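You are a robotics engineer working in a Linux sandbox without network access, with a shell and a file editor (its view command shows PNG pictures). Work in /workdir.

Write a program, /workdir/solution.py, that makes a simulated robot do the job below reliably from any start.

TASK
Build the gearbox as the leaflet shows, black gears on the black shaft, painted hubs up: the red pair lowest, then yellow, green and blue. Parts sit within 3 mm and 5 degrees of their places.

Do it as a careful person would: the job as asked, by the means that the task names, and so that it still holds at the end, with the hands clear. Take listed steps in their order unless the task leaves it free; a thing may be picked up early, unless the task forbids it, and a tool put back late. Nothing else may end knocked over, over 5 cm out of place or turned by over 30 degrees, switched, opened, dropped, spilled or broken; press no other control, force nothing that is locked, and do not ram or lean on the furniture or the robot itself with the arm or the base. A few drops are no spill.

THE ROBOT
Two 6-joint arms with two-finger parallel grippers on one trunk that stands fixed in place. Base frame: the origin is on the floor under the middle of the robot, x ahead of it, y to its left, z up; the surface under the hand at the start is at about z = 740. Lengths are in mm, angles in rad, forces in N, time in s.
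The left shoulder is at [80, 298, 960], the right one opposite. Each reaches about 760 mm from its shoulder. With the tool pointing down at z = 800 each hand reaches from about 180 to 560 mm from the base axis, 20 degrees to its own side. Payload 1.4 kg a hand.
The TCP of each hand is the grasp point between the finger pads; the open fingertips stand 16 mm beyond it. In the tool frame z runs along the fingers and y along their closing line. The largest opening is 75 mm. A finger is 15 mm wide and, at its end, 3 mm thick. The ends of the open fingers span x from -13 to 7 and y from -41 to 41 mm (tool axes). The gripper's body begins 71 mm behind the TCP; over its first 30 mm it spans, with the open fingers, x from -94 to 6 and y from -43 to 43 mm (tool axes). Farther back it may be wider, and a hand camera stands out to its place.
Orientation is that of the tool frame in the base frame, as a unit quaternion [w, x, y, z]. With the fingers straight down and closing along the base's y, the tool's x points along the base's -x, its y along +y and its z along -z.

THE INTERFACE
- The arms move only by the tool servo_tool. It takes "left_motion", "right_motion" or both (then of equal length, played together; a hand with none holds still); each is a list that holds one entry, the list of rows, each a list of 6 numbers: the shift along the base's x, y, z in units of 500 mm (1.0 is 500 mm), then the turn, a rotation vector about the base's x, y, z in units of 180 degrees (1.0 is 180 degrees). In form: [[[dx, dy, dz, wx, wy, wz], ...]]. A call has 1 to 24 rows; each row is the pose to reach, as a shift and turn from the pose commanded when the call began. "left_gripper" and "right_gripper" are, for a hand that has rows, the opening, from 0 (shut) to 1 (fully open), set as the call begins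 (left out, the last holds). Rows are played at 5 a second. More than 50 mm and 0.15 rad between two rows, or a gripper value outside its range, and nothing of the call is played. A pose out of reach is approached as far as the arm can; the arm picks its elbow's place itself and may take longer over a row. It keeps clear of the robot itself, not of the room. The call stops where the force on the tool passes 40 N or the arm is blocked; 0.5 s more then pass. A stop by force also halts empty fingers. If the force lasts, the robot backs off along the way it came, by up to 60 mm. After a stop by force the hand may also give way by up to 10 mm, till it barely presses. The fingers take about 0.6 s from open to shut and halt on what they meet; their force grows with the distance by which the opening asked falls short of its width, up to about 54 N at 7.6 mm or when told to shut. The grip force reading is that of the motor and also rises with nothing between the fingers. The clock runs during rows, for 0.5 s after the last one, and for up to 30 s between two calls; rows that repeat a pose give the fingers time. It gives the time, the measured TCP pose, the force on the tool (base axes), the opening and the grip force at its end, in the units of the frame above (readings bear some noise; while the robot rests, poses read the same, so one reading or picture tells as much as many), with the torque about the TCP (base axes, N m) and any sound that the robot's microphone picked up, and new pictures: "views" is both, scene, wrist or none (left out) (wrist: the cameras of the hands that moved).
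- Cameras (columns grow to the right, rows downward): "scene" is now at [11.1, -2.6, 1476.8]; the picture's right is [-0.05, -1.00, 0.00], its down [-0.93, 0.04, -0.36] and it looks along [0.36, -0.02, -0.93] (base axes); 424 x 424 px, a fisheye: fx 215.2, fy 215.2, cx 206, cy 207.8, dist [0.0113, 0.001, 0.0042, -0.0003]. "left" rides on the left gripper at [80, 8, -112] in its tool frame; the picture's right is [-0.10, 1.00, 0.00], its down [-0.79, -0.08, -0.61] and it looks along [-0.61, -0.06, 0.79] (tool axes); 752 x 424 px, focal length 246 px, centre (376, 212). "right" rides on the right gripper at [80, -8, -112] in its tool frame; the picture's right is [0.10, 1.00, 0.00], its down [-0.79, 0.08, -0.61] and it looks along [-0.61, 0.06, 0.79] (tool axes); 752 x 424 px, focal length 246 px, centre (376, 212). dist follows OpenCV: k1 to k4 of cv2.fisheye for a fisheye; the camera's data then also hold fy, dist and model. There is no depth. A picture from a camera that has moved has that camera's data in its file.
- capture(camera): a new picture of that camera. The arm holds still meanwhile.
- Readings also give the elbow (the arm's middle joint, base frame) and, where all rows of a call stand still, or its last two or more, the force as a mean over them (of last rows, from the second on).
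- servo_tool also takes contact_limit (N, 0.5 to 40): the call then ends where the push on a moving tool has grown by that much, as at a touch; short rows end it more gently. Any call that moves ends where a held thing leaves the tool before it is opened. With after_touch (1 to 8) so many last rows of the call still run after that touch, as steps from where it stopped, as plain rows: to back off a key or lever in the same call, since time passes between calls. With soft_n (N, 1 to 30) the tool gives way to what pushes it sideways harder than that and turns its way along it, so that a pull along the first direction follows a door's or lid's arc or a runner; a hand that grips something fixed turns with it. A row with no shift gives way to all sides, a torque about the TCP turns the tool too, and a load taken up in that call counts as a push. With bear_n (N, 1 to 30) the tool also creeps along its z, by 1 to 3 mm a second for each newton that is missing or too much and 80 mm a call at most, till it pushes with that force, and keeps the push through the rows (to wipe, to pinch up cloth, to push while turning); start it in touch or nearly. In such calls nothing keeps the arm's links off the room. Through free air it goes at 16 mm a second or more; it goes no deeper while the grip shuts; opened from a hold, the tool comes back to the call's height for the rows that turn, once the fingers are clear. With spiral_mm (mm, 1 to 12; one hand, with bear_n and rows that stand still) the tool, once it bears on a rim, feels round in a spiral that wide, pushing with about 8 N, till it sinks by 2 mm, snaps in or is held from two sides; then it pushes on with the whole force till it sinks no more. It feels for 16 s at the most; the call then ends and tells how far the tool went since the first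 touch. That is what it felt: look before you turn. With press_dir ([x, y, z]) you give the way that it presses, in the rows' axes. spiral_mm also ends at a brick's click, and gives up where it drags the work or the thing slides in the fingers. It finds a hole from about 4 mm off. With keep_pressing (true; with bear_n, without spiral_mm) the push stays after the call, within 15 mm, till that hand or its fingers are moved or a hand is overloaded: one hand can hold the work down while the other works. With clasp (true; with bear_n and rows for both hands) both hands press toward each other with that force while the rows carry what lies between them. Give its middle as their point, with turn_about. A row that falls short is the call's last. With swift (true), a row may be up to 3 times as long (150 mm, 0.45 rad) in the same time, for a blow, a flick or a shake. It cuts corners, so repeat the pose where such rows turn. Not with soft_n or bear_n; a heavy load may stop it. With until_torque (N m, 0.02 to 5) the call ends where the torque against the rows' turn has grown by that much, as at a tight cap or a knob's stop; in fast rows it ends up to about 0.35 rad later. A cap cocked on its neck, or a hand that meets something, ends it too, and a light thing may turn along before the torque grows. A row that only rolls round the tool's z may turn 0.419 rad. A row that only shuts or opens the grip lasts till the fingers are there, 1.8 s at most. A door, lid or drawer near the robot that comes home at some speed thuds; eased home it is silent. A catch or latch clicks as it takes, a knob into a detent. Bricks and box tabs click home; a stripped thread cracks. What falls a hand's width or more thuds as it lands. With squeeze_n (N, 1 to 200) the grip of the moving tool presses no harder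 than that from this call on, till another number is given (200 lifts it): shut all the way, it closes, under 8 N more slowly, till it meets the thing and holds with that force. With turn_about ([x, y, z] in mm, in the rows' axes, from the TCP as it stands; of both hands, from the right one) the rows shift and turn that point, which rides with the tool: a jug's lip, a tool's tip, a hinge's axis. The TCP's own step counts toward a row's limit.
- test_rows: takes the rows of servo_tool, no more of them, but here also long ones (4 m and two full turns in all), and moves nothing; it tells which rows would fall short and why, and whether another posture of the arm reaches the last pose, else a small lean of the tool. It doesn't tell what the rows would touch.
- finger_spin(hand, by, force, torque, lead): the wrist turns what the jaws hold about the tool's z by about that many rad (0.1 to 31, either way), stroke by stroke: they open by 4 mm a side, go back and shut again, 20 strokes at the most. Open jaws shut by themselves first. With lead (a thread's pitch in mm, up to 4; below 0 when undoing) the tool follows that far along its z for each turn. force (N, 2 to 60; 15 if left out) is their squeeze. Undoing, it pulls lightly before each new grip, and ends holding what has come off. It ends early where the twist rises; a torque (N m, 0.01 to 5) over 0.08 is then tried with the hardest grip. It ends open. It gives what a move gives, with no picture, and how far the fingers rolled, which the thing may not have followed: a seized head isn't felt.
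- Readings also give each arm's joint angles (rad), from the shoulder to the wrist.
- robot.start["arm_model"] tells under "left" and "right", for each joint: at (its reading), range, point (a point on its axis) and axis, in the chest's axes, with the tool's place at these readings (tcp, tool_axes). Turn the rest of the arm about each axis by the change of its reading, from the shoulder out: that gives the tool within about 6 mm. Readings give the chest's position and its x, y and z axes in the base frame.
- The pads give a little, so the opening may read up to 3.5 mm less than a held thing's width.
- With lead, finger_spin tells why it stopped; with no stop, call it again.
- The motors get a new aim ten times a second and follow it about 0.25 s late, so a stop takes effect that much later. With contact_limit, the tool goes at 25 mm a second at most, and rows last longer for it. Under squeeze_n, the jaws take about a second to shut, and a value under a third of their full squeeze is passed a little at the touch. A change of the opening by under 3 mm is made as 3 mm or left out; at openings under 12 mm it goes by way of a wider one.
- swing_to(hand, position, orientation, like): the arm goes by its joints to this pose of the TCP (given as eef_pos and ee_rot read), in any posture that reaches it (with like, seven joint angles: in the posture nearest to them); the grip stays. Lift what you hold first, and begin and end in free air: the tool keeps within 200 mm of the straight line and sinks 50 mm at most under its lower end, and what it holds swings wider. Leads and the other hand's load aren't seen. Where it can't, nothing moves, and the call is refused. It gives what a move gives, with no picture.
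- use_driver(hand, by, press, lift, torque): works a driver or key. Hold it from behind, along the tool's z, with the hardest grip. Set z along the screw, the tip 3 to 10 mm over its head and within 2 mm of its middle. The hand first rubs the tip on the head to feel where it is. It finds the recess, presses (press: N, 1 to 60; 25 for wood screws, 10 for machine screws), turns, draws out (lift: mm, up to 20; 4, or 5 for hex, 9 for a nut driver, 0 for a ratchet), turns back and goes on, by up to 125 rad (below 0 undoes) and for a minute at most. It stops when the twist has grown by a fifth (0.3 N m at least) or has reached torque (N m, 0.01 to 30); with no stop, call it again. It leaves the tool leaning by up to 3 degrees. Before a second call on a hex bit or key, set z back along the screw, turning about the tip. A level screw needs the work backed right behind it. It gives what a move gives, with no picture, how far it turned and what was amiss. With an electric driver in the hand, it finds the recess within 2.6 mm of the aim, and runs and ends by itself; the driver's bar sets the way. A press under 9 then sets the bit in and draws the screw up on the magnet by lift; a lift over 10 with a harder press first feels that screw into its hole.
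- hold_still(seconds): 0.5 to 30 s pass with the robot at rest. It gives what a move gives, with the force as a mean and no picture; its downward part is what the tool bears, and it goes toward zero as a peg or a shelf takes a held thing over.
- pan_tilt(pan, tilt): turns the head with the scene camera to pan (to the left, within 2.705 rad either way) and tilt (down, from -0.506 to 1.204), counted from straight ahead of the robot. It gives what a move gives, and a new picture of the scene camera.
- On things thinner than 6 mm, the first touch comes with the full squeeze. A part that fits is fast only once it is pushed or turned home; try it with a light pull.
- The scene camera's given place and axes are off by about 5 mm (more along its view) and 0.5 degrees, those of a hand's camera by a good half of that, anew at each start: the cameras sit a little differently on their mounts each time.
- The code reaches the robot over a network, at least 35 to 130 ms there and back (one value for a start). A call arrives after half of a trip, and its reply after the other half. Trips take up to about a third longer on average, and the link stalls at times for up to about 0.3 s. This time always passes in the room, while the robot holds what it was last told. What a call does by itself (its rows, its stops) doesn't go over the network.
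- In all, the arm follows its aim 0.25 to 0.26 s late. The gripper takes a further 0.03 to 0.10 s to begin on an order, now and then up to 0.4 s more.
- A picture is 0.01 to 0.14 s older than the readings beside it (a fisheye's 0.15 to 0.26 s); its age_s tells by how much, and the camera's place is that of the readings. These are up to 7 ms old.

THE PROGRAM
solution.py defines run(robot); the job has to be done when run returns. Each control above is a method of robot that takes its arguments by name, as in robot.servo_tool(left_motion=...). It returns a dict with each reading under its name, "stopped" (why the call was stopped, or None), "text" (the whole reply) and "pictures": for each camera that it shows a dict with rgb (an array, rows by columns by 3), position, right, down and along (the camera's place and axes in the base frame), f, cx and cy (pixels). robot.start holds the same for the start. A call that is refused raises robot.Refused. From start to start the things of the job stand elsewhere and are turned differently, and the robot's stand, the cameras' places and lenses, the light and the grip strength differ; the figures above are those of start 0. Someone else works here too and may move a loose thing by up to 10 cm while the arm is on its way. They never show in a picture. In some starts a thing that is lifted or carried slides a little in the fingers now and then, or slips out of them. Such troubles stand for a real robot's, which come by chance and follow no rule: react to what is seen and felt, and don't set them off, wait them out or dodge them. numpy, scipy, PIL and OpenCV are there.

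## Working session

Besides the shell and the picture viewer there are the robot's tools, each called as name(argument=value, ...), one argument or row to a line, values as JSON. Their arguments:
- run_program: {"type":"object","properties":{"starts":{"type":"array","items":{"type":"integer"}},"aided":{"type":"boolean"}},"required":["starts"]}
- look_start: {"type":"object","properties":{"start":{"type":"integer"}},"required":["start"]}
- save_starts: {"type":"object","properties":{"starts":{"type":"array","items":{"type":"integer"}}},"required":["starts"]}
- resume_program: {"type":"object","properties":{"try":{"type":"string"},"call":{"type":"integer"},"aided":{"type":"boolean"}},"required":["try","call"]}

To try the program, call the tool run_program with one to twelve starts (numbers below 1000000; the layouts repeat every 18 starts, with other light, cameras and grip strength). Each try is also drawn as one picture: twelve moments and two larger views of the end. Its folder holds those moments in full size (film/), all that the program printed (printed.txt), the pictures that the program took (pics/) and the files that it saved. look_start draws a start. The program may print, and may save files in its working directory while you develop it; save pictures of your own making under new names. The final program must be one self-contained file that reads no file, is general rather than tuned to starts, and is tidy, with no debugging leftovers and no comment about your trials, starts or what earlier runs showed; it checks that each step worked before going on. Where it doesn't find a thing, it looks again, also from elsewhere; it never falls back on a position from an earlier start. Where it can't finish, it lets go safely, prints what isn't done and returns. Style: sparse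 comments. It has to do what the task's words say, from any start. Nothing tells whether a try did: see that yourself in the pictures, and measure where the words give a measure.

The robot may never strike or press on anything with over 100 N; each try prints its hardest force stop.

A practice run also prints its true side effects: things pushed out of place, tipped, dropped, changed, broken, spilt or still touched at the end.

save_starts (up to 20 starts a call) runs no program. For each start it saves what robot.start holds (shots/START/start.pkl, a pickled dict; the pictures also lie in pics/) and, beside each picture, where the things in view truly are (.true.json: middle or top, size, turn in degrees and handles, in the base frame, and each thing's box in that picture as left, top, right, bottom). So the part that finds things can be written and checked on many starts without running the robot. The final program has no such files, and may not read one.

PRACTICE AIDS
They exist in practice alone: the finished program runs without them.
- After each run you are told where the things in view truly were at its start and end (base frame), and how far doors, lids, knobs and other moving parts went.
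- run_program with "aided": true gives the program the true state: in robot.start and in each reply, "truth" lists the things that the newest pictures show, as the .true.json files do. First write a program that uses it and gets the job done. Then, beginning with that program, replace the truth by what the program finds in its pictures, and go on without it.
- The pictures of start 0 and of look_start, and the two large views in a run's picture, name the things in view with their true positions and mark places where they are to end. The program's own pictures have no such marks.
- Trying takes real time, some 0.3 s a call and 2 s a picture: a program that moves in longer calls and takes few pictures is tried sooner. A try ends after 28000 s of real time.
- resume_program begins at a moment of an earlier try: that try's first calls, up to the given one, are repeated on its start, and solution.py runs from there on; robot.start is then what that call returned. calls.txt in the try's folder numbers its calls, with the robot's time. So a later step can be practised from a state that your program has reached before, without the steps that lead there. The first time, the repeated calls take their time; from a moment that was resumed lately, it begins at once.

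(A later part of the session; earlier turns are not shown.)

```bash
cd /workdir; cat dev/arm.py dev/parts.py
```

```text
import numpy as np
from kin import *
from vision import *
from harness import STATE  # DBG

# Unknowns of an arm: joint offsets, sag of joints 2 to 4, pose of the arm's foot, pose of the hand on the wrist.
ERROR_SPREAD = np.r_[np.radians([0.8, 0.8, 0.8, 2.5, 2, 2]), np.radians([0.12, 0.15, 0.5]), 12, 12, 8, np.radians([0.6, 0.6, 1.5]),
                     2, 2, 2, np.radians([1, 1, 1])]
PLAY = np.diag(np.r_[0.5, 0.5, 0.5, np.radians([0.12] * 3)] ** 2)
BACKLASH = np.radians([0.06, 0.06, 0, 0.02, 0.1, 0.04])
DEAD_BAND = np.radians([0.03, 0.18, 0.25, 0.55, 0.42, 0.4]) + BACKLASH
FULL_OPENING = 75.0


class Failed(Exception):
    """A step did not work; the caller looks again and retries."""


def read_pose(reply, name):
    return pose(reply[name + '_eef_pos'], Rot.from_quat(np.roll(reply[name + '_ee_rot'], -1)).as_matrix())


def sag(q, give):
    """How far gravity bends the joints that carry the arm."""
    fore = q[..., 1] + q[..., 2] - np.pi / 2
    lean = fore + q[..., 3] - np.pi / 2
    wrist = 178 * np.cos(lean) - (999 + 459 * np.sin(q[..., 4])) * np.sin(lean)
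    elbow = wrist + 18 * (245 * np.cos(fore) + 60 * np.sin(fore))
    shoulder = elbow + 28.5 * 264 * np.sin(q[..., 1])
    load = np.stack([shoulder, elbow, wrist], -1) / 1000 - [6, 4, 0.3]
    return (load * give) @ np.eye(6)[1:4]


class Arm:
    """An arm that is moved in the board frame and learns its own errors from its camera."""

    def __init__(self, robot, name, reply):
        self.robot, self.name, self.side = robot, name, SIDE[name]
        self.board = np.eye(4)
        self.err, self.cov = np.zeros(len(ERROR_SPREAD)), np.diag(ERROR_SPREAD ** 2)
        self.nudge, self.q = np.zeros(6), np.delete(reply[name + '_joint angles'], 2)
        self.read(reply)
        self.aim, self.drift, self.sure, self.adrift = self.q.copy(), np.zeros(6), 0.0, False
        self.mount = inverse(read_pose(reply, name)) @ camera_pose(reply['pictures'][name])

    def read(self, reply):
        """Takes the joint angles from all readings together, as each is rounded."""
        self.reply = reply
        q = np.delete(reply[self.name + '_joint angles'], 2)
        here = chain(self.side, q)
        jac = np.array([pose_gap(m, here) for m in chain(self.side, q + 1e-5 * np.eye(6))]).T / 1e-5
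        weight = 1 / np.r_[[0.1] * 3, [0.0008] * 3, [0.001] * 6]
        gap = np.r_[pose_gap(read_pose(reply, self.name), here), np.zeros(6)]
        q += np.linalg.lstsq(np.r_[jac, np.eye(6)] * weight[:, None], gap * weight, rcond=None)[0]
        self.q = np.clip(self.q, q - BACKLASH, q + BACKLASH)
        self.width = reply[self.name + '_gripper_width']

    def frames(self, err):
        pivot = np.array([450, 150 * self.side, 800])
        foot = pose(pivot + err[9:12], rotvec(err[12:15])) @ pose(-pivot)
        return inverse(self.board) @ foot, pose(err[15:18], rotvec(err[18:21]))

    def model(self, q, err):
        foot, wrist = self.frames(err)
        return foot @ chain(self.side, q + err[:6] + sag(q, err[6:9])) @ wrist

    def hand(self, q=None):
        """The hand's true pose at joint readings q."""
        m = self.model(self.q if q is None else q, self.err)
        return pose(m[..., :3, 3] + self.nudge[:3], rotvec(self.nudge[3:]) @ m[..., :3, :3])

    def joints(self, m):
        """The joint readings at which the hand truly has these poses."""
        foot, wrist = self.frames(self.err)
        m = pose(m[..., :3, 3] - self.nudge[:3], rotvec(-self.nudge[3:]) @ m[..., :3, :3])
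        q = joints_for(self.side, inverse(foot) @ m @ inverse(wrist)) - self.err[:6]
        return q - sag(q - sag(q, self.err[6:9]), self.err[6:9])

    def room(self, m):
        """How far inside its ranges the arm is: as the motors read it, and as its links stand with the hand's true pitch."""
        foot, wrist = self.frames(self.err)
        stretch = 190 * (self.err[3] + 1.5 * self.err[2]) * AHEAD
        links = joints_for(self.side, shifted(inverse(foot) @ m @ inverse(wrist), stretch))
        return np.minimum(joint_room(self.joints(m)), joint_room(links))

    def within_reach(self, m):
        """The pose, drawn toward the shoulder as far as the arm needs."""
        inward = unit((carry(inverse(self.board), np.array([[60, 300 * self.side, 0]]))[0] - m[:3, 3]) * [1, 1, 0])
        tries = shifted(m, np.arange(0, 200, 2.0)[:, None] * inward)
        return tries[np.argmax(np.minimum(self.room(tries), 0.04))]

    def send(self, aims, opening=None, **options):
        start, lead = chain(self.side, self.aim), np.clip(self.aim - self.q - self.drift, -DEAD_BAND, DEAD_BAND)
        rows = [(pose_gap(m, start) / np.repeat([500, np.pi], 3)).tolist() for m in chain(self.side, np.array(aims))]
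        if opening is not None:
            options[self.name + '_gripper'] = float(np.clip(opening / FULL_OPENING, 0, 1))
        self.read(self.robot.servo_tool(**{self.name + '_motion': [rows]}, **options))
        stopped = self.reply['stopped'] or ('out of reach' in self.reply['text'] and 'out of reach')
        self.aim = np.array(aims[-1])
        if stopped or 'bear_n' in options:
            self.aim, self.adrift = self.q + self.drift + lead, True
        return stopped

    def anchor(self):
        """Sets the commanded pose anew where a stop or a search has left it unknown. For free air only."""
        if self.adrift:
            m = chain(self.side, self.aim)
            try:
                self.read(self.robot.swing_to(hand=self.name, position=m[:3, 3].tolist(), like=np.insert(self.aim, 2, 0).tolist(),
                                              orientation=np.roll(Rot.from_matrix(m[:3, :3]).as_quat(), 1).tolist()))
                self.adrift = False
            except self.robot.Refused:
                self.sure = 0.0

    def follow(self, path, step=30.0, rest=2, opening=None, views='none', free=True, **options):
        """Moves along a path of joint readings in even rows, leading each joint by its friction."""
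        path = np.array([self.q, *path])
        poses = chain(self.side, path)
        gaps = np.array([pose_gap(a, b) for a, b in zip(poses[1:], poses)])
        length = np.r_[0, np.cumsum(np.maximum(np.linalg.norm(gaps[:, :3], axis=1), 280 * np.linalg.norm(gaps[:, 3:], axis=1)) + 1e-6)]
        count = int(length[-1] / step) + 1
        shares = np.arange(1, count + 1) / count if count < 4 else np.r_[0.4, 1.1 + np.arange(count - 1), count - 0.3, count] / count
        rows = np.array([np.interp(np.minimum(shares, 1) * length[-1], length, column) for column in path.T]).T
        lead, lag, aims = np.clip(self.aim - self.q - self.drift, -DEAD_BAND, DEAD_BAND), self.q.copy(), []
        for q in rows:
            moves = np.abs(q - lag) > 0.25 * DEAD_BAND
            lead, lag = np.where(moves, np.sign(q - lag) * DEAD_BAND, lead), np.where(moves, q, lag)
            aims.append(lag + lead + self.drift)
        aims += aims[-1:] * rest
        for chunk in np.array_split(np.array(aims), (len(aims) + 21) // 22, axis=0):
            last = np.array_equal(chunk[-1], aims[-1])
            stopped = self.send(chunk, opening, views=views if last else 'none', **options)
            opening = None
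            if stopped:
                return stopped
        if free:
            self.drift += (1 - self.sure) * (lag - self.q)
            self.sure = min(self.sure + 0.35, 0.7)
        return None

    def line(self, goal, **options):
        """Moves the hand straight to a pose."""
        here = self.hand()
        gap = pose_gap(goal, here)
        count = int(np.linalg.norm(gap[:3]) / 8 + np.linalg.norm(gap[3:]) / 0.05) + 1
        way = [nudged(here, gap * (k + 1) / count) for k in range(count)]
        return self.follow([self.joints(m if self.room(m) > -0.02 else self.within_reach(m)) for m in way], **options)

    def settle(self, goal, point, tolerance, back=UP * 9, tries=4):
        """Brings a point of the hand to its goal. Joints stick on small moves, so after a miss it backs off and comes again."""
        point = np.array([point], float)
        for k in range(tries):
            if k:
                self.line(shifted(goal, back), rest=0, free=False)
            drift = self.drift.copy()
            stopped = self.line(goal, step=4)
            miss = (carry(goal, point) - carry(self.hand(), point))[0]
            log('   settle', miss)  # DBG
            if stopped or (k and miss[2] < -4):
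                self.drift = drift
                raise Failed('something is in the way')
            if np.linalg.norm(miss * [1, 1, 0.5]) < tolerance * (1 + 0.15 * k):
                break

    def grip(self, opening, rows=4, **options):
        return self.send([self.aim] * rows, opening, **options)

    def fit_mount(self, shots):
        """Finds the camera's true place on the hand from the outlines of the open fingers."""
        views = [(View(pic, self.mount), finger_edges(width)) for pic, width in shots]

        def state(x):
            for view, _ in views:
                view.place(nudged(self.mount, x))
            return [(view, e, lambda e=e: np.ones(len(e), bool)) for view, e in views]

        x, _, share = fit_edges(state, np.zeros(6), np.diag(1 / np.r_[3, 2, 3.5, [0.004] * 3] ** 2), (14, 10, 6, 4, 2, 1.5))
        self.mount = nudged(self.mount, x)
        return share

    def make_view(self, pic, solids):
        """Places a picture in the board frame, and learns from it how the arm errs."""
        guess = self.model(self.q, self.err) @ self.mount
        view = View(pic, self.mount)
        view.blind = view.outline(hand_hulls(self.width), 2)
        view.place(guess)
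        jac = np.array([pose_gap(self.model(self.q, self.err + 0.01 * d) @ self.mount, guess) / 0.01 / d.sum()
                        for d in np.diag(ERROR_SPREAD)]).T
        cov = jac @ self.cov @ jac.T + PLAY
        view.surprise, info, view.share = locate_camera(view, cov, solids)
        if view.share > 0.45:
            gain = self.cov @ jac.T @ np.linalg.inv(cov)
            self.err = self.err + gain @ view.surprise
            self.cov = self.cov - gain @ (cov - np.linalg.inv(np.linalg.inv(cov) + info)) @ gain.T
        else:
            view.place(guess)
        view.call, view.arm, view.width = STATE['calls'], self.name, self.width  # DBG
        view.hand = pose(view.eye, view.axes) @ inverse(self.mount)
        self.nudge = pose_gap(view.hand, self.model(self.q, self.err))
        return view
import numpy as np
from kin import *
from vision import *

BORE, HUB = 7.6, 10.55
# The point of the finger pads that a part's axis passes through, in the tool frame, and the same for a shallow grasp.
PAD, TIP = np.array([1.5, 0, 11.5]), np.array([1.5, 0, 14.0])
PAINTS = {'red': RED, 'yellow': YELLOW, 'green': GREEN, 'blue': BLUE}
OUTLINE = {'black': -LIGHT, 'steel': ANY, 'brass': YELLOW}
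STUFFS = [*OUTLINE, *PAINTS]


def patch(stuff, start, end, weight=1.0, at=(0, 0)):
    """Samples (place, normal, stuff, area) of the band between two circles (radius, z); it faces right of that way."""
    (r0, z0), (r1, z1) = start, end
    length = np.hypot(r1 - r0, z1 - z0)
    area = np.pi * (r0 + r1) * length
    k = np.arange(int(8 + np.sqrt(area)))
    t, out = (k + 0.5) / len(k), about(UP, 2.39996 * k)[:, :, 0]
    r, z = r0 + (r1 - r0) * t, z0 + (z1 - z0) * t
    normal = (out * (z1 - z0) - UP * (r1 - r0)) / length
    return np.c_[out * r[:, None] + UP * z[:, None] + [*at, 0], normal, np.full(len(k), STUFFS.index(stuff)), weight * area * r / r.sum()]


class Round:
    """A kind of turned part: its sections (from, to, radius) along z, its surface, and where the fingers may take it."""
    spins = pose(np.zeros(3), about(UP, np.radians(np.arange(0, 360, 10))))

    def __init__(self, name, sections, stuff, grips, skin, rings=(), paint=None):
        self.name, self.sections, self.stuff, self.grips, self.rings, self.paint = name, sections, stuff, grips, rings, paint
        self.skin = np.concatenate(skin)
        self.height, self.radius = sections[-1][1], max(r for _, _, r in sections)
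        self.middle = UP * self.height / 2
        low, high, _ = max(sections, key=lambda s: s[2])
        self.halo = patch(stuff, (self.radius + 4.5, 0.8 * low + 0.2 * high), (self.radius + 4.5, 0.2 * low + 0.8 * high))
        self.long = self.height > 2 * self.radius
        self.tilts = (0, 90) if self.long else (0, 35, 90, 145, 180) if paint else (0, 35, 90)

    def solids(self):
        return [(UP * low, UP, r, high - low) for low, high, r in self.sections]

    def edges(self, eye):
        out = [circle(UP * z, r, tint, 36) for z, r, tint in self.rings if (eye[2] - z) * (z - self.middle[2]) > 0]
        if self.paint is None:
            for low, high, r in self.sections:
                out += [circle(UP * z, r, ANY, int(8 + 1.5 * r)) for z in (low, high)]
                if high - low > 8:
                    out.append(flanks(np.zeros(3), UP, r, low + 2, high - 2, eye, OUTLINE[self.stuff], int((high - low) / 2)))
        return np.concatenate(out or [np.zeros((0, 4, 3))])

    def grasps(self):
        """Tool poses in the part's frame, the widths there, and their costs."""
        turns = tool_rot(0, np.radians(np.arange(-180, 180, 5)))
        shallow = (6.0, PAD) if self.height < 4 else (self.grips[-1], TIP)
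        rows = [(pose(UP * z - turns @ pad, turns), 2 * self.radius, 0.02 * abs(z - self.middle[2]) + cost)
                for z, pad, cost in [*[(z, PAD, 0) for z in self.grips], (*shallow, 1.5)]]
        if self.height > 4 and not self.long:
            turns = about(UP, np.radians([-30, -15, 0, 15, 30]))[None] @ about(AHEAD, np.radians([[90], [-90]])) @ about(LEFT, np.pi / 2)
            turns = turns.reshape(-1, 3, 3)
            rows.append((pose(self.middle - turns @ (PAD + 2 * UP), turns), self.height, 0.5))
        return [np.concatenate(column) for column in zip(*[(t, np.full(len(t), w), np.full(len(t), c)) for t, w, c in rows])]


class Plate:
    """The end plate, with its bar along y and its arm along x."""
    name, stuff, paint, height, radius, long, tilts = 'end plate', 'steel', 'brass', 14.0, 87.0, False, (0, 8)
    middle, spins = UP * 5, np.eye(4)[None]
    holes = [(0, PILLAR_Y), (0, -PILLAR_Y), (BOSS_X, 0)]
    skin = np.concatenate([patch('brass', (14, 14), (BORE, 14), 2, (0, y)) for y in (-SEAT_Y, SEAT_Y)]
                          + [patch('steel', (12, 10), (5, 10), 1, at) for at in [*holes, (0, 50), (0, -50), (26, 0)]])
    halo = np.array([[x, y, 6, np.sign(x), 0, 0, STUFFS.index('steel'), 1] for x in (-19, 19) for y in (-70, -50, 50, 70)])

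    def solids(self):
        discs = [(0, y, 13, 10) for y in np.r_[-74:-30:11, 41:75:11]] + [(x, 0, 12, 10) for x in (26, 38, 50)]
        discs += [(0, y, 20, 10) for y in (-21, -7, 7, 21)] + [(0, y, 14, 14) for y in (-21, 21)]
        return [(np.array([x, y, 0.0]), UP, r, h) for x, y, r, h in discs]

    def edges(self, eye):
        out = [circle([x, y, 10], 4.25, -LIGHT, 14) for x, y in self.holes] + [segment([-20, -19, 10], [-20, 19, 10], -AHEAD, ANY, 12)]
        for s in (1, -1):
            end = circle([0, s * PILLAR_Y, 10], 13, ANY, 28)
            out += [circle([0, s * SEAT_Y, 13.4], 14, YELLOW, 32), circle([0, s * SEAT_Y, 13.4], BORE, -YELLOW, 20),
                    end[s * end[:, 2, 1] > 0], segment([23, s * 12, 10], [49, s * 12, 10], s * LEFT, ANY, 9)]
            out += [segment([x, s * 40, 10], [x, s * 73, 10], np.sign(x) * AHEAD, ANY, 11) for x in (13, -13)]
        return np.concatenate(out)

    def grasps(self):
        places = [((0, y), yaw, width) for y, width in ((-56, 26), (-45, 26), (-21, 40), (21, 40), (45, 26), (56, 26)) for yaw in (90, -90)]
        places += [((x, 0), yaw, 24) for x in (30, 40) for yaw in (0, 180)]
        pitches = np.radians(np.arange(-30, 60, 5))
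        turns = [tool_rot(np.radians(yaw), pitches) for _, yaw, _ in places]
        tools = np.concatenate([pose([*at, 7.7] - r @ PAD, r) for (at, _, _), r in zip(places, turns)])
        widths, costs = np.repeat([(width, 0.02 * np.hypot(*at)) for at, _, width in places], len(pitches), 0).T
        return tools, widths, costs


def gear(stuff, paint, diameter):
    r, name = diameter / 2, f"{'black' if stuff == 'black' else 'silver'} gear with the {paint} hub"
    skin = [patch(stuff, (BORE + 0.5, 0), (HUB, 0), r / 4), patch(stuff, (HUB, 0), (r, 0)), patch(stuff, (r, 0), (r, 10)),
            patch(stuff, (r, 10), (HUB + 1, 10)), patch(paint, (HUB, 13), (BORE, 13), r / 4)]
    rings = [(13, HUB, PAINTS[paint]), (13, BORE, -PAINTS[paint])]
    return Round(name, [(0, 10, r), (10, 13, HUB)], stuff, (5.5, 7.7), skin, rings, paint)


def rod(name, stuff, sections, grips):
    skin = [patch(stuff, *band) for low, high, r in sections if high - low > 8
            for band in (((0, low), (r, low)), ((r, low), (r, high)), ((r, high), (0, high)))]
    return Round(name, sections, stuff, grips, skin)


def shaft(name, stuff, length):
    return rod(name, stuff, [(0, 3.5, 4), (3.5, length - 3.5, 7.5), (length - 3.5, length, 4)], (length - 22, length - 12))


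BEARING = Round('ball bearing', [(0, 11, 17.5)], 'steel', (7.7, 9, 10.3),
                [patch('red', (10.4, 0), (14.6, 0), 2), patch('steel', (17.5, 0), (17.5, 11)), patch('red', (14.6, 11), (10.4, 11), 2)],
                [(z, r, s * RED) for z in (0, 11) for r, s in ((14.6, 1), (10.4, -1))])
MAIN_SHAFT, OUTPUT_SHAFT = shaft('black shaft', 'black', 100), shaft('silver shaft', 'steel', 94)
BLACK_GEARS = [gear('black', paint, d) for paint, d in zip(PAINTS, (25, 31, 35, 40))]
SILVER_GEARS = [gear('steel', paint, d) for paint, d in zip(PAINTS, (58, 52, 47, 43))]
WASHER = Round('thrust washer', [(0, 2, 13)], 'brass', (2.5, 4.5), [patch('brass', (BORE, 0), (13, 0)), patch('brass', (13, 2), (BORE, 2))],
               [(z, r, s * YELLOW) for z in (0, 2) for r, s in ((13, 1), (BORE, -1))])
DRUM = rod('shift drum', 'steel', [(0, 18, 4), (18, 74, 14), (74, 88, 4), (88, 91, 2)], (50, 62))
DOWEL = rod('dowel pin', 'steel', [(0, 2, 2), (2, 20, 4), (20, 22, 2)], (16.5, 18))
PLATE = Plate()


class Part:
    def __init__(self, kind, at):
        self.kind, self.at = kind, at
        self.fitted = False

    @property
    def centre(self):
        return self.at[:3, 3] + self.at[:3, :3] @ self.kind.middle

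    @property
    def tilt(self):
        return np.degrees(np.arccos(np.clip(self.at[2, 2], -1, 1)))

    def solids(self, shrink=0.3):
        return [(self.at[:3, 3] + self.at[:3, :3] @ foot + shrink * self.at[:3, 2], self.at[:3, 2], r - shrink, h - 2 * shrink)
                for foot, _, r, h in self.kind.solids()]

    def outline(self):
        """Points all over the part, in its own frame."""
        return np.concatenate([circle(foot + z * UP, r, ANY, int(6 + r))[:, 0] for foot, _, r, h in self.kind.solids()
                               for z in np.linspace(0, h, int(h / 8) + 2)])

    def posts(self):
        """The part as upright posts (x, y, radius, top)."""
        if abs(self.at[2, 2]) > 0.995:
            return np.array([[*foot[:2], r, max(foot[2], foot[2] + h * axis[2])] for foot, axis, r, h in self.solids(0)])
        x = carry(self.at, self.outline())
        return np.c_[x[:, :2], np.full(len(x), 1.5), x[:, 2]]


def aligned(at, like):
    """The pose of a turned part, spun about its axis to come nearest to another pose."""
    r = at[:3, :3].T @ like[:3, :3]
    return at @ pose(np.zeros(3), about(UP, np.arctan2(r[1, 0] - r[0, 1], r[0, 0] + r[1, 1])))


def moved_edges(e, m):
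    out = e.copy()
    out[:, :3] = e[:, :3] @ m[:3, :3].T
    out[:, 0] += m[:3, 3]
    return out


def fit_part(part, views, spread, solids=(), reaches=(5, 3, 2, 1.5), held=False):
    """Refines a part's pose by its edges. spread is the prior covariance; returns the share of edges found."""
    start, middle = part.at, pose(part.kind.middle)
    models = [(view, part.kind.edges(carry(inverse(start), view.eye[None])[0])) for view in views]
    models = [(view, e) for view, e in models if len(e)]

    def usable(view, e):
        seen = view.inside(e[:, 0]) if held else view.shows(e[:, 0])
        return seen & ~hidden(e[:, 0], view.eye, [*part.solids(), *solids])

    def state(x):
        part.at = nudged(start @ middle, x) @ inverse(middle)
        placed = [(view, moved_edges(e, part.at)) for view, e in models]
        return [(view, e, lambda view=view, e=e: usable(view, e)) for view, e in placed]

    return fit_edges(state, np.zeros(6), np.linalg.inv(spread), reaches)[2] if models else 0.0


def doubt(mm, degrees):
    """A pose covariance from spreads along and about the board's axes."""
    return np.diag(np.r_[np.broadcast_to(mm, 3), np.radians(np.broadcast_to(degrees, 3))] ** 2)
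```

```bash
cd /workdir; cat dev/detect.py dev/plan.py
```

```text
import cv2
import numpy as np
from kin import *
from vision import *
from parts import *

# Ranges of warmth, hue and log brightness, in a picture balanced on the wooden board.
COLOURS = [('steel', (-0.1, 0.41), (-0.08, 0.08), (-1.2, 9)), ('steel', (0.04, 0.24), (-0.155, 0), (-0.9, -0.25)),
           ('black', (-0.2, 0.38), (-0.1, 0.12), (-9, -0.5)), ('black', (-0.3, 0.66), (-0.14, 0.3), (-9, -1.15)),
           ('black', (-9, 9), (-9, 9), (-9, -1.65)),
           ('red', (0.1, 9), (0.14, 9), (-0.85, 9)), ('yellow', (0.3, 9), (-9, -0.05), (-0.2, 9)),
           ('green', (-0.3, 0.25), (-9, -0.3), (-0.85, 9)), ('blue', (-9, -0.1), (0, 9), (-0.7, 9)),
           ('brass', (0.6, 9), (-0.18, -0.035), (-0.8, 0.5))]
ZONE = (-225.0, 185.0, 490.0)


def ground_level(x):
    level = np.full(x.shape[:-1], TABLE)
    for near, far, half, top in ((*BOARD, 0), BASE):
        level[(x[..., 0] > near) & (x[..., 0] < far) & (np.abs(x[..., 1]) < half)] = top
    return level


def evidence(view):
    """For each pixel and stuff, from -1 to 1, how surely it shows that stuff."""
    if view.maps is None:
        board = np.stack(np.meshgrid(np.arange(-175, 146, 8.0), np.arange(-415, 416, 8.0), 0.0), -1).reshape(-1, 3)
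        wood = view.sample(view.img, view.project(board[view.shows(board) & (ground_level(board) == 0)]))
        wood = wood[wood[:, 0] > 1.25 * wood[:, 2]]
        c = view.img / np.float32(np.median(wood, 0) / [1.2, 1, 0.68] if len(wood) > 20 else 130)
        light = c.mean(-1) + np.float32(0.04)
        traits = [c @ np.float32([0.9, 0, -0.9]) / light, c @ np.float32([0.66, -1.11, 0.45]) / light, np.log(light)]
        depth = dict.fromkeys(STUFFS, -9.0)
        for name, *ranges in COLOURS:
            inside = [np.minimum(t - low, high - t) / soft for t, (low, high), soft in zip(traits, ranges, (0.035, 0.025, 0.15))]
            depth[name] = np.maximum(depth[name], np.min(inside, 0))
        view.maps = np.stack([np.tanh(depth[name]) for name in STUFFS], -1).astype(np.float16)
    return view.maps


def solid_hull(foot, axis, radius, height):
    return np.concatenate([circle(foot + z * axis, radius, ANY, 12, axis)[:, 0] for z in (0, height)])


def part_hulls(part):
    return [solid_hull(*solid) for solid in part.solids(-2.5)]


def leaflet_hull(foot):
    return carry(foot, np.array([[x, y, z] for x, z in ((-3, 0), (150, 265), (190, 0)) for y in (-216, 216)], float))


def fixture_hulls():
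    corners = np.array([[BASE[0], -BASE[2], 0], [BASE[0], BASE[2], 0], [BASE[1], BASE[2], 0], [BASE[1], -BASE[2], 0]])
    sides = [np.r_[solid_hull(a, UP, 2, BASE[3]), solid_hull(b, UP, 2, BASE[3])] for a, b in zip(corners, np.roll(corners, 1, 0))]
    return [housing_hull(), *sides, *[solid_hull(*solid) for solid in fixture_solids() if solid[3] > 15]]


def resting(kind, x):
    """Poses of a part lowered onto the ground, from rows of x, y, heading and tilt."""
    turn = about(UP, x[:, 2]) @ about(LEFT, x[:, 3])
    m = pose(x[:, :2] @ np.eye(3)[:2] - turn @ kind.middle, turn)
    points = carry(m, np.r_[kind.skin[:, :3], Part(kind, None).outline()])
    m[:, 2, 3] += (ground_level(points) - points[..., 2]).max(1)
    return m


def tipped(kind, x):
    """Rows of x, y, heading and tilt, with the flat discs among them tipped over any edge that they overhang."""
    x, lean = x.copy(), np.radians(np.arange(70, 3, -1.0))
    flat = np.abs(np.sin(x[:, 3])) < 1e-6
    for near, far, half, step in ((*BOARD, -TABLE), BASE):
        out = x[:, :2] - np.clip(x[:, :2], [near, -half], [far, half])
        beyond = np.linalg.norm(out, axis=1)
        overhang = (step / np.sin(lean) - kind.radius) * np.cos(lean) + 5 * np.sin(lean)
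        tilt = np.interp(beyond, overhang, lean)
        rows = flat & (beyond > 0) & (beyond < kind.radius * np.cos(tilt) + 1)
        x[rows, 2], x[rows, 3] = np.arctan2(out[rows, 1], out[rows, 0]), x[rows, 3] + tilt[rows]
    return x


class Finder:
    """Scores poses of parts by the colours in some views; pixels of things already known do not count."""

    def __init__(self, views, hulls):
        self.views, self.open = views, [view.blind == 0 for view in views]
        self.random = np.random.default_rng(0)
        for view, free in zip(views, self.open):
            table = np.array([[x, y, TABLE] for x in np.linspace(-222, 400, 30) for y in np.linspace(-560, 560, 50)])
            free &= view.outline([table[(table - view.eye) @ view.axes[:, 2] > 20]]) > 0
        self.explain(hulls)

    def explain(self, hulls):
        for view, free in zip(self.views, self.open):
            free &= view.outline(hulls, 1) == 0

    def probe(self, k, x, stuff):
        """The evidence at points x in the k-th view, and how much a square millimetre counts there."""
        view = self.views[k]
        u, v = np.moveaxis(np.rint(view.project(x)).astype(int), -1, 0)
        rows, columns = self.open[k].shape
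        inside = (u >= 0) & (u < columns) & (v >= 0) & (v < rows)
        low = x[..., 2] < 0
        inside[low] &= ground_level(x[low] + (view.eye - x[low]) * x[low, 2:] / (x[low, 2:] - view.eye[2])) < 0
        u, v = u * inside, v * inside
        nearness = np.minimum(260 ** 2 / np.sum((x - view.eye) ** 2, -1), 1.3)
        return evidence(view)[v, u, stuff], nearness * (inside & self.open[k][v, u])

    def top_view(self, x, stuff):
        found, weight = np.array([self.probe(k, x, STUFFS.index(stuff)) for k in range(len(self.views))]).swapaxes(0, 1)
        return np.sum((found + 1) * weight, 0) / (2 * weight.sum(0) + 0.5)

    def leaflet(self):
        """The pose of the foot of the leaflet, which leans back behind the board."""
        paper = self.top_view(np.stack(np.meshgrid(np.arange(100, 340, 2.0), np.arange(-500, 500, 2.0), TABLE, indexing='ij'), -1)[:, :, 0], 'steel')
        along = np.linspace(-205, 205, 24)
        marks = np.array([[x, y, 0, sign] for x, sign in ((3, 1), (-3, -1), (-8, -0.5)) for y in along]
                         + [[x, s * y, 0, sign] for s in (1, -1) for y, sign in ((206, 1), (216, -1)) for x in (3, 7)])
        x, y, turn = np.meshgrid(np.arange(165, 270, 2.0), np.arange(-200, 200, 4.0), np.radians(np.arange(-18, 19)))
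        feet = pose(np.c_[x.ravel(), y.ravel(), np.full(x.size, TABLE)], about(UP, turn.ravel()))
        cells = np.clip(np.rint((carry(feet, marks[:, :3])[..., :2] - [100, -500]) / 2).astype(int), 0, np.array(paper.shape) - 1)
        return feet[np.argmax(paper[cells[..., 0], cells[..., 1]] @ marks[:, 3])]

    def score(self, kind, poses):
        """How well parts at these poses match, from -1 to 1, and how many full views' worth of them is seen."""
        samples, n = np.r_[kind.skin, kind.halo], len(kind.skin)
        x, normals = carry(poses, samples[:, :3]), samples[:, 3:6] @ np.swapaxes(poses[:, :3, :3], 1, 2)
        total, seen = np.zeros((2, len(poses)))
        for k, view in enumerate(self.views):
            rows = view.inside(poses[:, :3, 3], -40)
            if rows.any():
                found, weight = self.probe(k, x[rows], samples[:, 6].astype(int))
                facing = np.sum(unit(view.eye - x[rows]) * normals[rows], -1)
                body = weight[:, :n] * np.maximum(facing[:, :n], 0) * kind.skin[:, 7] / (0.25 * kind.skin[:, 7].sum())
                beside = weight[:, n:] * np.maximum(0.5 - np.abs(facing[:, n:]), 0)
                spill = np.sum(np.maximum(found[:, n:], 0) * beside, 1) / (beside.sum(1) + 0.1)
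                total[rows] += np.sum(found[:, :n] * body, 1) - 0.7 * spill * body.sum(1)
                seen[rows] += body.sum(1)
        return total / (seen + 0.15 + 0.05 * len(self.views)), seen

    def seeds(self, kind, allowed):
        """The places where the kind's stuffs show most."""
        cell = 2.5
        grid = np.stack(np.meshgrid(np.arange(ZONE[0], ZONE[1], cell), np.arange(-ZONE[2], ZONE[2], cell), [0.0], indexing='ij'), -1)[:, :, 0]
        grid[..., 2], ok, out = ground_level(grid), allowed(grid), []
        body = [(kind.stuff, z) for z in ((kind.radius, 0.7 * kind.height) if kind.long else (min(kind.height, 8),))]
        for stuff, z in body + [(STUFFS[int(s)], 11) for s in np.unique(kind.skin[:, 6]) if STUFFS[int(s)] != kind.stuff]:
            heat = np.zeros(ok.shape)
            heat[ok] = self.top_view(grid[ok] + UP * z, stuff)
            heat = cv2.GaussianBlur(heat, (0, 0), min(0.5 * kind.radius, 7) / cell)
            peaks = np.argwhere((heat == cv2.dilate(heat, np.ones((9, 9)))) & (heat > 0.06))
            out += [grid[i, j, :2] for i, j in sorted(peaks, key=lambda p: -heat[tuple(p)])[:5]]
        return np.array(out).reshape(-1, 2)

    def search(self, kind, allowed, seeds=()):
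        """The best resting pose of a part of this kind, and its score."""
        seeds = np.r_[self.seeds(kind, allowed), np.reshape(seeds, (-1, 2))]
        if not len(seeds):
            return -1.0, None
        count, reach = 50 if kind.radius < 40 else 400, 0.15 * max(kind.height, 2 * kind.radius)

        def poses(x):
            return resting(kind, x if kind.long or kind is PLATE else tipped(kind, x))

        def slanting(x):
            return np.abs(np.sin(2 * x[:, 3])) > 1e-6

        def rate(x):
            odd = 0.1 * slanting(x) + (0.2 if kind is DOWEL else 0.05) * np.ceil(x[:, 4] / 2)
            return self.score(kind, poses(x))[0] - odd - 2 * ~allowed(x)

        x = np.array([[*seed, 0, tilt, tilt] for seed in seeds for tilt in np.radians(kind.tilts)])
        merit = np.full(len(x), -9.0)
        for keep, scale in zip((199, 14, 8, 5, 3, 2, 2, 1), (1, 0.7, 0.5, 0.35, 0.25, 0.15, 0.1, 0.06)):
            order = np.argsort(-merit)
            x = x[np.union1d(order[:keep], order[x[order, 4] == 0][:keep // 3 + 1])]
            spread = [reach, reach, 4 if scale == 1 else 0.7, 0, 0] + np.outer(slanting(x), [0, 0, 0, 0.3, 0])
            steps = self.random.normal(size=(len(x), count // 2 if scale == 1 else count, 5)) * scale * spread[:, None]
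            steps[:, 0] = 0
            tries = x[:, None] + steps
            merits = rate(tries.reshape(-1, 5)).reshape(len(x), -1)
            x, merit = tries[np.arange(len(x)), merits.argmax(1)], merits.max(1)
        return merit.max(), poses(x[[merit.argmax()]])[0]

    def find(self, kinds, allowed, least):
        """A part for each of these kinds that shows well enough, the surest first."""
        out, best = [], [(*self.search(kind, allowed), kind) for kind in kinds]
        while best:
            best.sort(key=lambda b: b[0] + 0.1 * np.log(b[2].skin[:, 7].sum()))
            merit, at, kind = best.pop()
            if merit > least and self.score(kind, at[None])[0][0] < merit - 0.03:
                best.append((*self.search(kind, allowed), kind))
            elif merit > least:
                out.append(Part(kind, at))
                log('found', kind.name, merit, out[-1].centre, out[-1].tilt)  # DBG
                self.explain(part_hulls(out[-1]))
        return out
import numpy as np
from kin import *
from vision import *
from parts import *
from detect import *

SAFE_HEIGHT = 128.0


def box_points(low, high, step):
    """Points on the faces of a box."""
    grid = np.stack(np.meshgrid(*[np.linspace(a, b, int((b - a) / step) + 2) for a, b in zip(low, high)]), -1).reshape(-1, 3)
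    return grid[np.any((grid == low) | (grid == high), 1)]


def hand_points(opening):
    """Points on the hand in the tool frame."""
    finger = []
    for z in (15.5, 13, 9, 4, -1, -6, -12, -19, -27, -36, -46, -55):
        back, front, thick = (np.interp(-z, -FINGER[:, 0], FINGER[:, k]) for k in (1, 2, 3))
        finger += [[x, opening / 2 + y, z] for x in np.linspace(back, front, int((front - back) / 11) + 2) for y in (0, thick)]
    motor = [[-44 + 30 * np.cos(t), 30 * np.sin(t), z] for t in np.arange(10) * np.pi / 5 for z in (-115, -135, -155, -180, -205)]
    stalk = [[x, y, -115 - 0.15 * x] for x in range(-10, 70, 14) for y in (-12, 12)]
    return np.concatenate([finger, np.multiply(finger, [1, -1, 1]), box_points([-94, -48, -100], [10, 48, -57], 16),
                           motor, stalk, box_points([72, -24, -138], [100, 24, -106], 14)])


def fixture_posts():
    rim = np.array([[x, s * y] for s in (1, -1) for x, y in RIM[::s]])
    wall = np.concatenate([np.linspace(a, b, int(np.linalg.norm(b - a) / 6) + 1, endpoint=False) for a, b in zip(rim, rim[1:])])
    return np.array([[*foot[:2], r + 0.4, h + 0.4] for foot, _, r, h in fixture_solids()]
                    + [[0, s * SEAT_Y, 23.4, SEAT_TOP] for s in (1, -1)] + [[x, y, 3, RIM_TOP] for x, y in wall])


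def gap(side, above):
    return np.where((side > 0) & (above > 0), np.hypot(side, above), np.maximum(side, above))


def ground_gap(x, leaflet):
    """Distance of points from the table, the board, the housing's base and the leaflet."""
    out = x[..., 2] - TABLE
    for near, far, half, top in ((*BOARD, 0), BASE):
        side = np.maximum(np.maximum(near - x[..., 0], x[..., 0] - far), np.abs(x[..., 1]) - half)
        out = np.minimum(out, gap(side, x[..., 2] - top))
    x = carry(inverse(leaflet).astype(x.dtype), x)
    return np.minimum(out, gap(np.abs(x[..., 1]) - 220, 0.5 * x[..., 2] - 0.87 * x[..., 0] - 4))


def crowding(hands, opening, posts, leaflet):
    """A cost for each hand pose: zero with room all round, infinite where the hand would touch."""
    points = hand_points(opening)
    lever = np.linalg.norm(points * [1, 0, 1] - PAD, axis=1)
    x = carry(hands, points).astype(np.float32)
    ratio = (ground_gap(x, leaflet) / (1 + 0.08 * lever)).min(1)
    low, high = x.min((0, 1)) - 25, x.max((0, 1)) + 25
    posts = posts[np.all((posts[:, :2] + posts[:, 2:3] > low[:2]) & (posts[:, :2] - posts[:, 2:3] < high[:2]), 1)].astype(np.float32)
    for i in np.flatnonzero(ratio > 0.3):
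        near = x[i, :, 2] < posts[:, 3].max(initial=-99) + 20
        if near.any():
            p = x[i, near, None]
            side = np.hypot(p[..., 0] - posts[:, 0], p[..., 1] - posts[:, 1]) - posts[:, 2]
            need = (1 + 0.08 * lever[near])[:, None]
            ratio[i] = min(ratio[i], (gap(side / (need + 3), (p[..., 2] - posts[:, 3]) / need)).min())
    return np.where(ratio > 0.3, 12 * np.maximum(1 - ratio, 0) ** 2, np.inf)


def strain(arm, hands):
    """A cost for each hand pose: small in easy postures, infinite out of reach."""
    q, room = arm.joints(hands), arm.room(hands)
    awkward = 0.25 * (q[..., 4] - np.pi / 2) ** 2 + 0.08 * q[..., 5] ** 2 + 0.6 * (1 + hands[..., 2, 2])
    return np.where(room > 0, awkward + 150 * np.maximum(0.16 - room, 0) ** 2, np.inf)


def open_to(width):
    return np.minimum(width + 13, 75.0)


def best_hands(arm, places, extra, tools, openings, around, rise=25):
    """For each grasp the cheapest hand pose, and its cost, with the part at one of these places (each with an extra cost)."""
    hands = places[None] @ tools[:, None]
    cost = np.where((hands[..., 2, 2] < -0.4) & (np.abs(hands[..., 2, 1]) < 0.7), extra + 2 * hands[..., 2, 1] ** 2, np.inf)
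    for height in (0, rise):
        ok = np.isfinite(cost)
        if ok.any():
            cost[ok] += strain(arm, shifted(hands[ok], UP * height)) / 2
    best, chosen, grasp = np.full(len(tools), np.inf), hands[:, 0].copy(), np.arange(len(tools))
    for k in np.argsort(cost, 1).T:
        todo = cost[grasp, k] < best - 0.03
        for opening in np.unique(openings[todo]):
            g = np.flatnonzero(todo & (openings == opening))
            total = cost[g, k[g]] + crowding(hands[g, k[g]], opening, *around)
            g, total = g[total < best[g]], total[total < best[g]]
            best[g], chosen[g] = total, hands[g, k[g]]
    return best, chosen


def free_spots(board, posts, radius):
    """Free places on the board, ahead of each arm and between the two."""
    grid = np.stack(np.meshgrid(np.arange(BOARD[0] + radius + 14, BOARD[1] - radius - 14, 6),
                                np.arange(radius + 14 - BOARD[2], BOARD[2] - radius - 14, 6)), -1).reshape(-1, 2)
    room = np.linalg.norm(grid - np.clip(grid, [BASE[0], -BASE[2]], [BASE[1], BASE[2]]), axis=1)
    for x, y, r, _ in posts:
        room = np.minimum(room, np.linalg.norm(grid - [x, y], axis=1) - r)
    tight = 8 * np.maximum(radius + 40 - room, 0) + 1e4 * (room < radius + 8)
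    ideals = carry(inverse(board), np.array([[400.0, y, 0] for y in (0, 260, -260)]))
    return [grid[np.argmin(np.linalg.norm(grid - ideal[:2], axis=1) + tight)] for ideal in ideals]


def stations(kind, board, posts, level_only):
    """Ways to set a part down for a new grasp: its poses at rest, and slanting ones from which it falls that way."""
    turns, out = np.radians(np.arange(0, 360, 15.0)), []
    for spot in free_spots(board, posts, max(kind.radius, kind.height / 2)):
        def poses(headings, tilts):
            return resting(kind, np.array([[*spot, h + half, np.radians(-t if half else t)] for h in headings for t in tilts for half in (0, np.pi)]))

        if kind is PLATE:
            out += [(poses([h], [0])[:1], poses([h], [3])) for h in turns[::2]]
        else:
            out.append((poses(turns[:12], [0]), poses(turns, [1] if kind.long else [10, 20, 30])))
        if not level_only:
            out += [(poses([h], [90]), poses([h], [78, 102])) for h in turns[::3]]
    return out


def falls(places):
    """The cost of letting a part go at a slant."""
    return 2 * np.abs(np.sin(2 * np.arccos(np.clip(places[:, 2, 2], -1, 1))))


class Move:
    """An arm takes a part at the pose start with this grasp and brings it to end: its own place, or one on the way that it rests at."""

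    def __init__(self, arm, tool, width, start, end, rest):
        self.arm, self.tool, self.width, self.start, self.end, self.rest = arm, tool, width, start, end, rest


def plan_move(arms, part, step, around, shake):
    """The first move of the cheapest way to the part's place, or None. shake(n) varies the costs of the grasps."""
    kind = part.kind
    tools, widths, own = kind.grasps()
    own = own + shake(len(tools))

    def table(places, extra=0.0, wanted=None, openings=open_to(widths), rise=25):
        cost, hands = np.full((len(arms), len(tools)), np.inf), np.zeros((len(arms), len(tools), 4, 4))
        for k, arm in enumerate(arms):
            g = np.arange(len(tools)) if wanted is None else np.flatnonzero(wanted[k])
            if len(g):
                cost[k, g], hands[k, g] = best_hands(arm, places, extra, tools[g], openings[g], around, rise)
        return cost, hands

    def into_place(wanted):
        cost, hands = table(*step.places(), wanted, widths + 6, step.depth + 10)
        return cost + 2 * own, hands

    def set_down(rest, slanting):
        take, hands = table(rest)
        drop, others = table(slanting, falls(slanting), ~np.isfinite(take))
        return take, np.minimum(take, drop) + own + 2.5, np.where(np.isfinite(take)[..., None, None], hands, others)

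    pick, grips = table(part.at @ kind.spins)
    ways = [(*into_place(np.isfinite(pick) & (kind.long or part.tilt < 8)), None)]
    if (pick + ways[0][0]).min() > 4.5:
        options = stations(kind, arms[0].board, around[0], part.tilt < 60)
        takes, puts, ends = zip(*[set_down(*option) for option in options])
        ready = [take if kind.long or rest[0, 2, 2] > 0.9 else take + np.inf for take, (rest, _) in zip(takes, options)]
        to_go = np.min(ready + into_place(np.isfinite(ready).any(0))[0], (1, 2))
        for _ in range(2):
            to_go = np.minimum(to_go, np.min(takes + np.min(puts + to_go[:, None, None], 0), (1, 2)))
        ways += [(put + more, hands, rest[0]) for put, more, hands, (rest, _) in zip(puts, to_go, ends, options)]
    cost, hands, rest = min(ways, key=lambda way: (pick + way[0]).min())
    k, g = np.unravel_index((pick + cost).argmin(), cost.shape)
    log('plan', arms[k].name, 'cost', (pick + cost)[k, g], 'pick', pick[k, g], 'pitch', np.degrees(np.arctan2(tools[g, 0, 2], -tools[g, 2, 2])), 'width', widths[g], 'own', own[g], 'via', None if rest is None else rest[:3, 2:].T.ravel())  # DBG
    if np.isfinite((pick + cost)[k, g]):
        return Move(arms[k], tools[g], widths[g], grips[k, g] @ inverse(tools[g]), hands[k, g] @ inverse(tools[g]), rest)
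    return None
```

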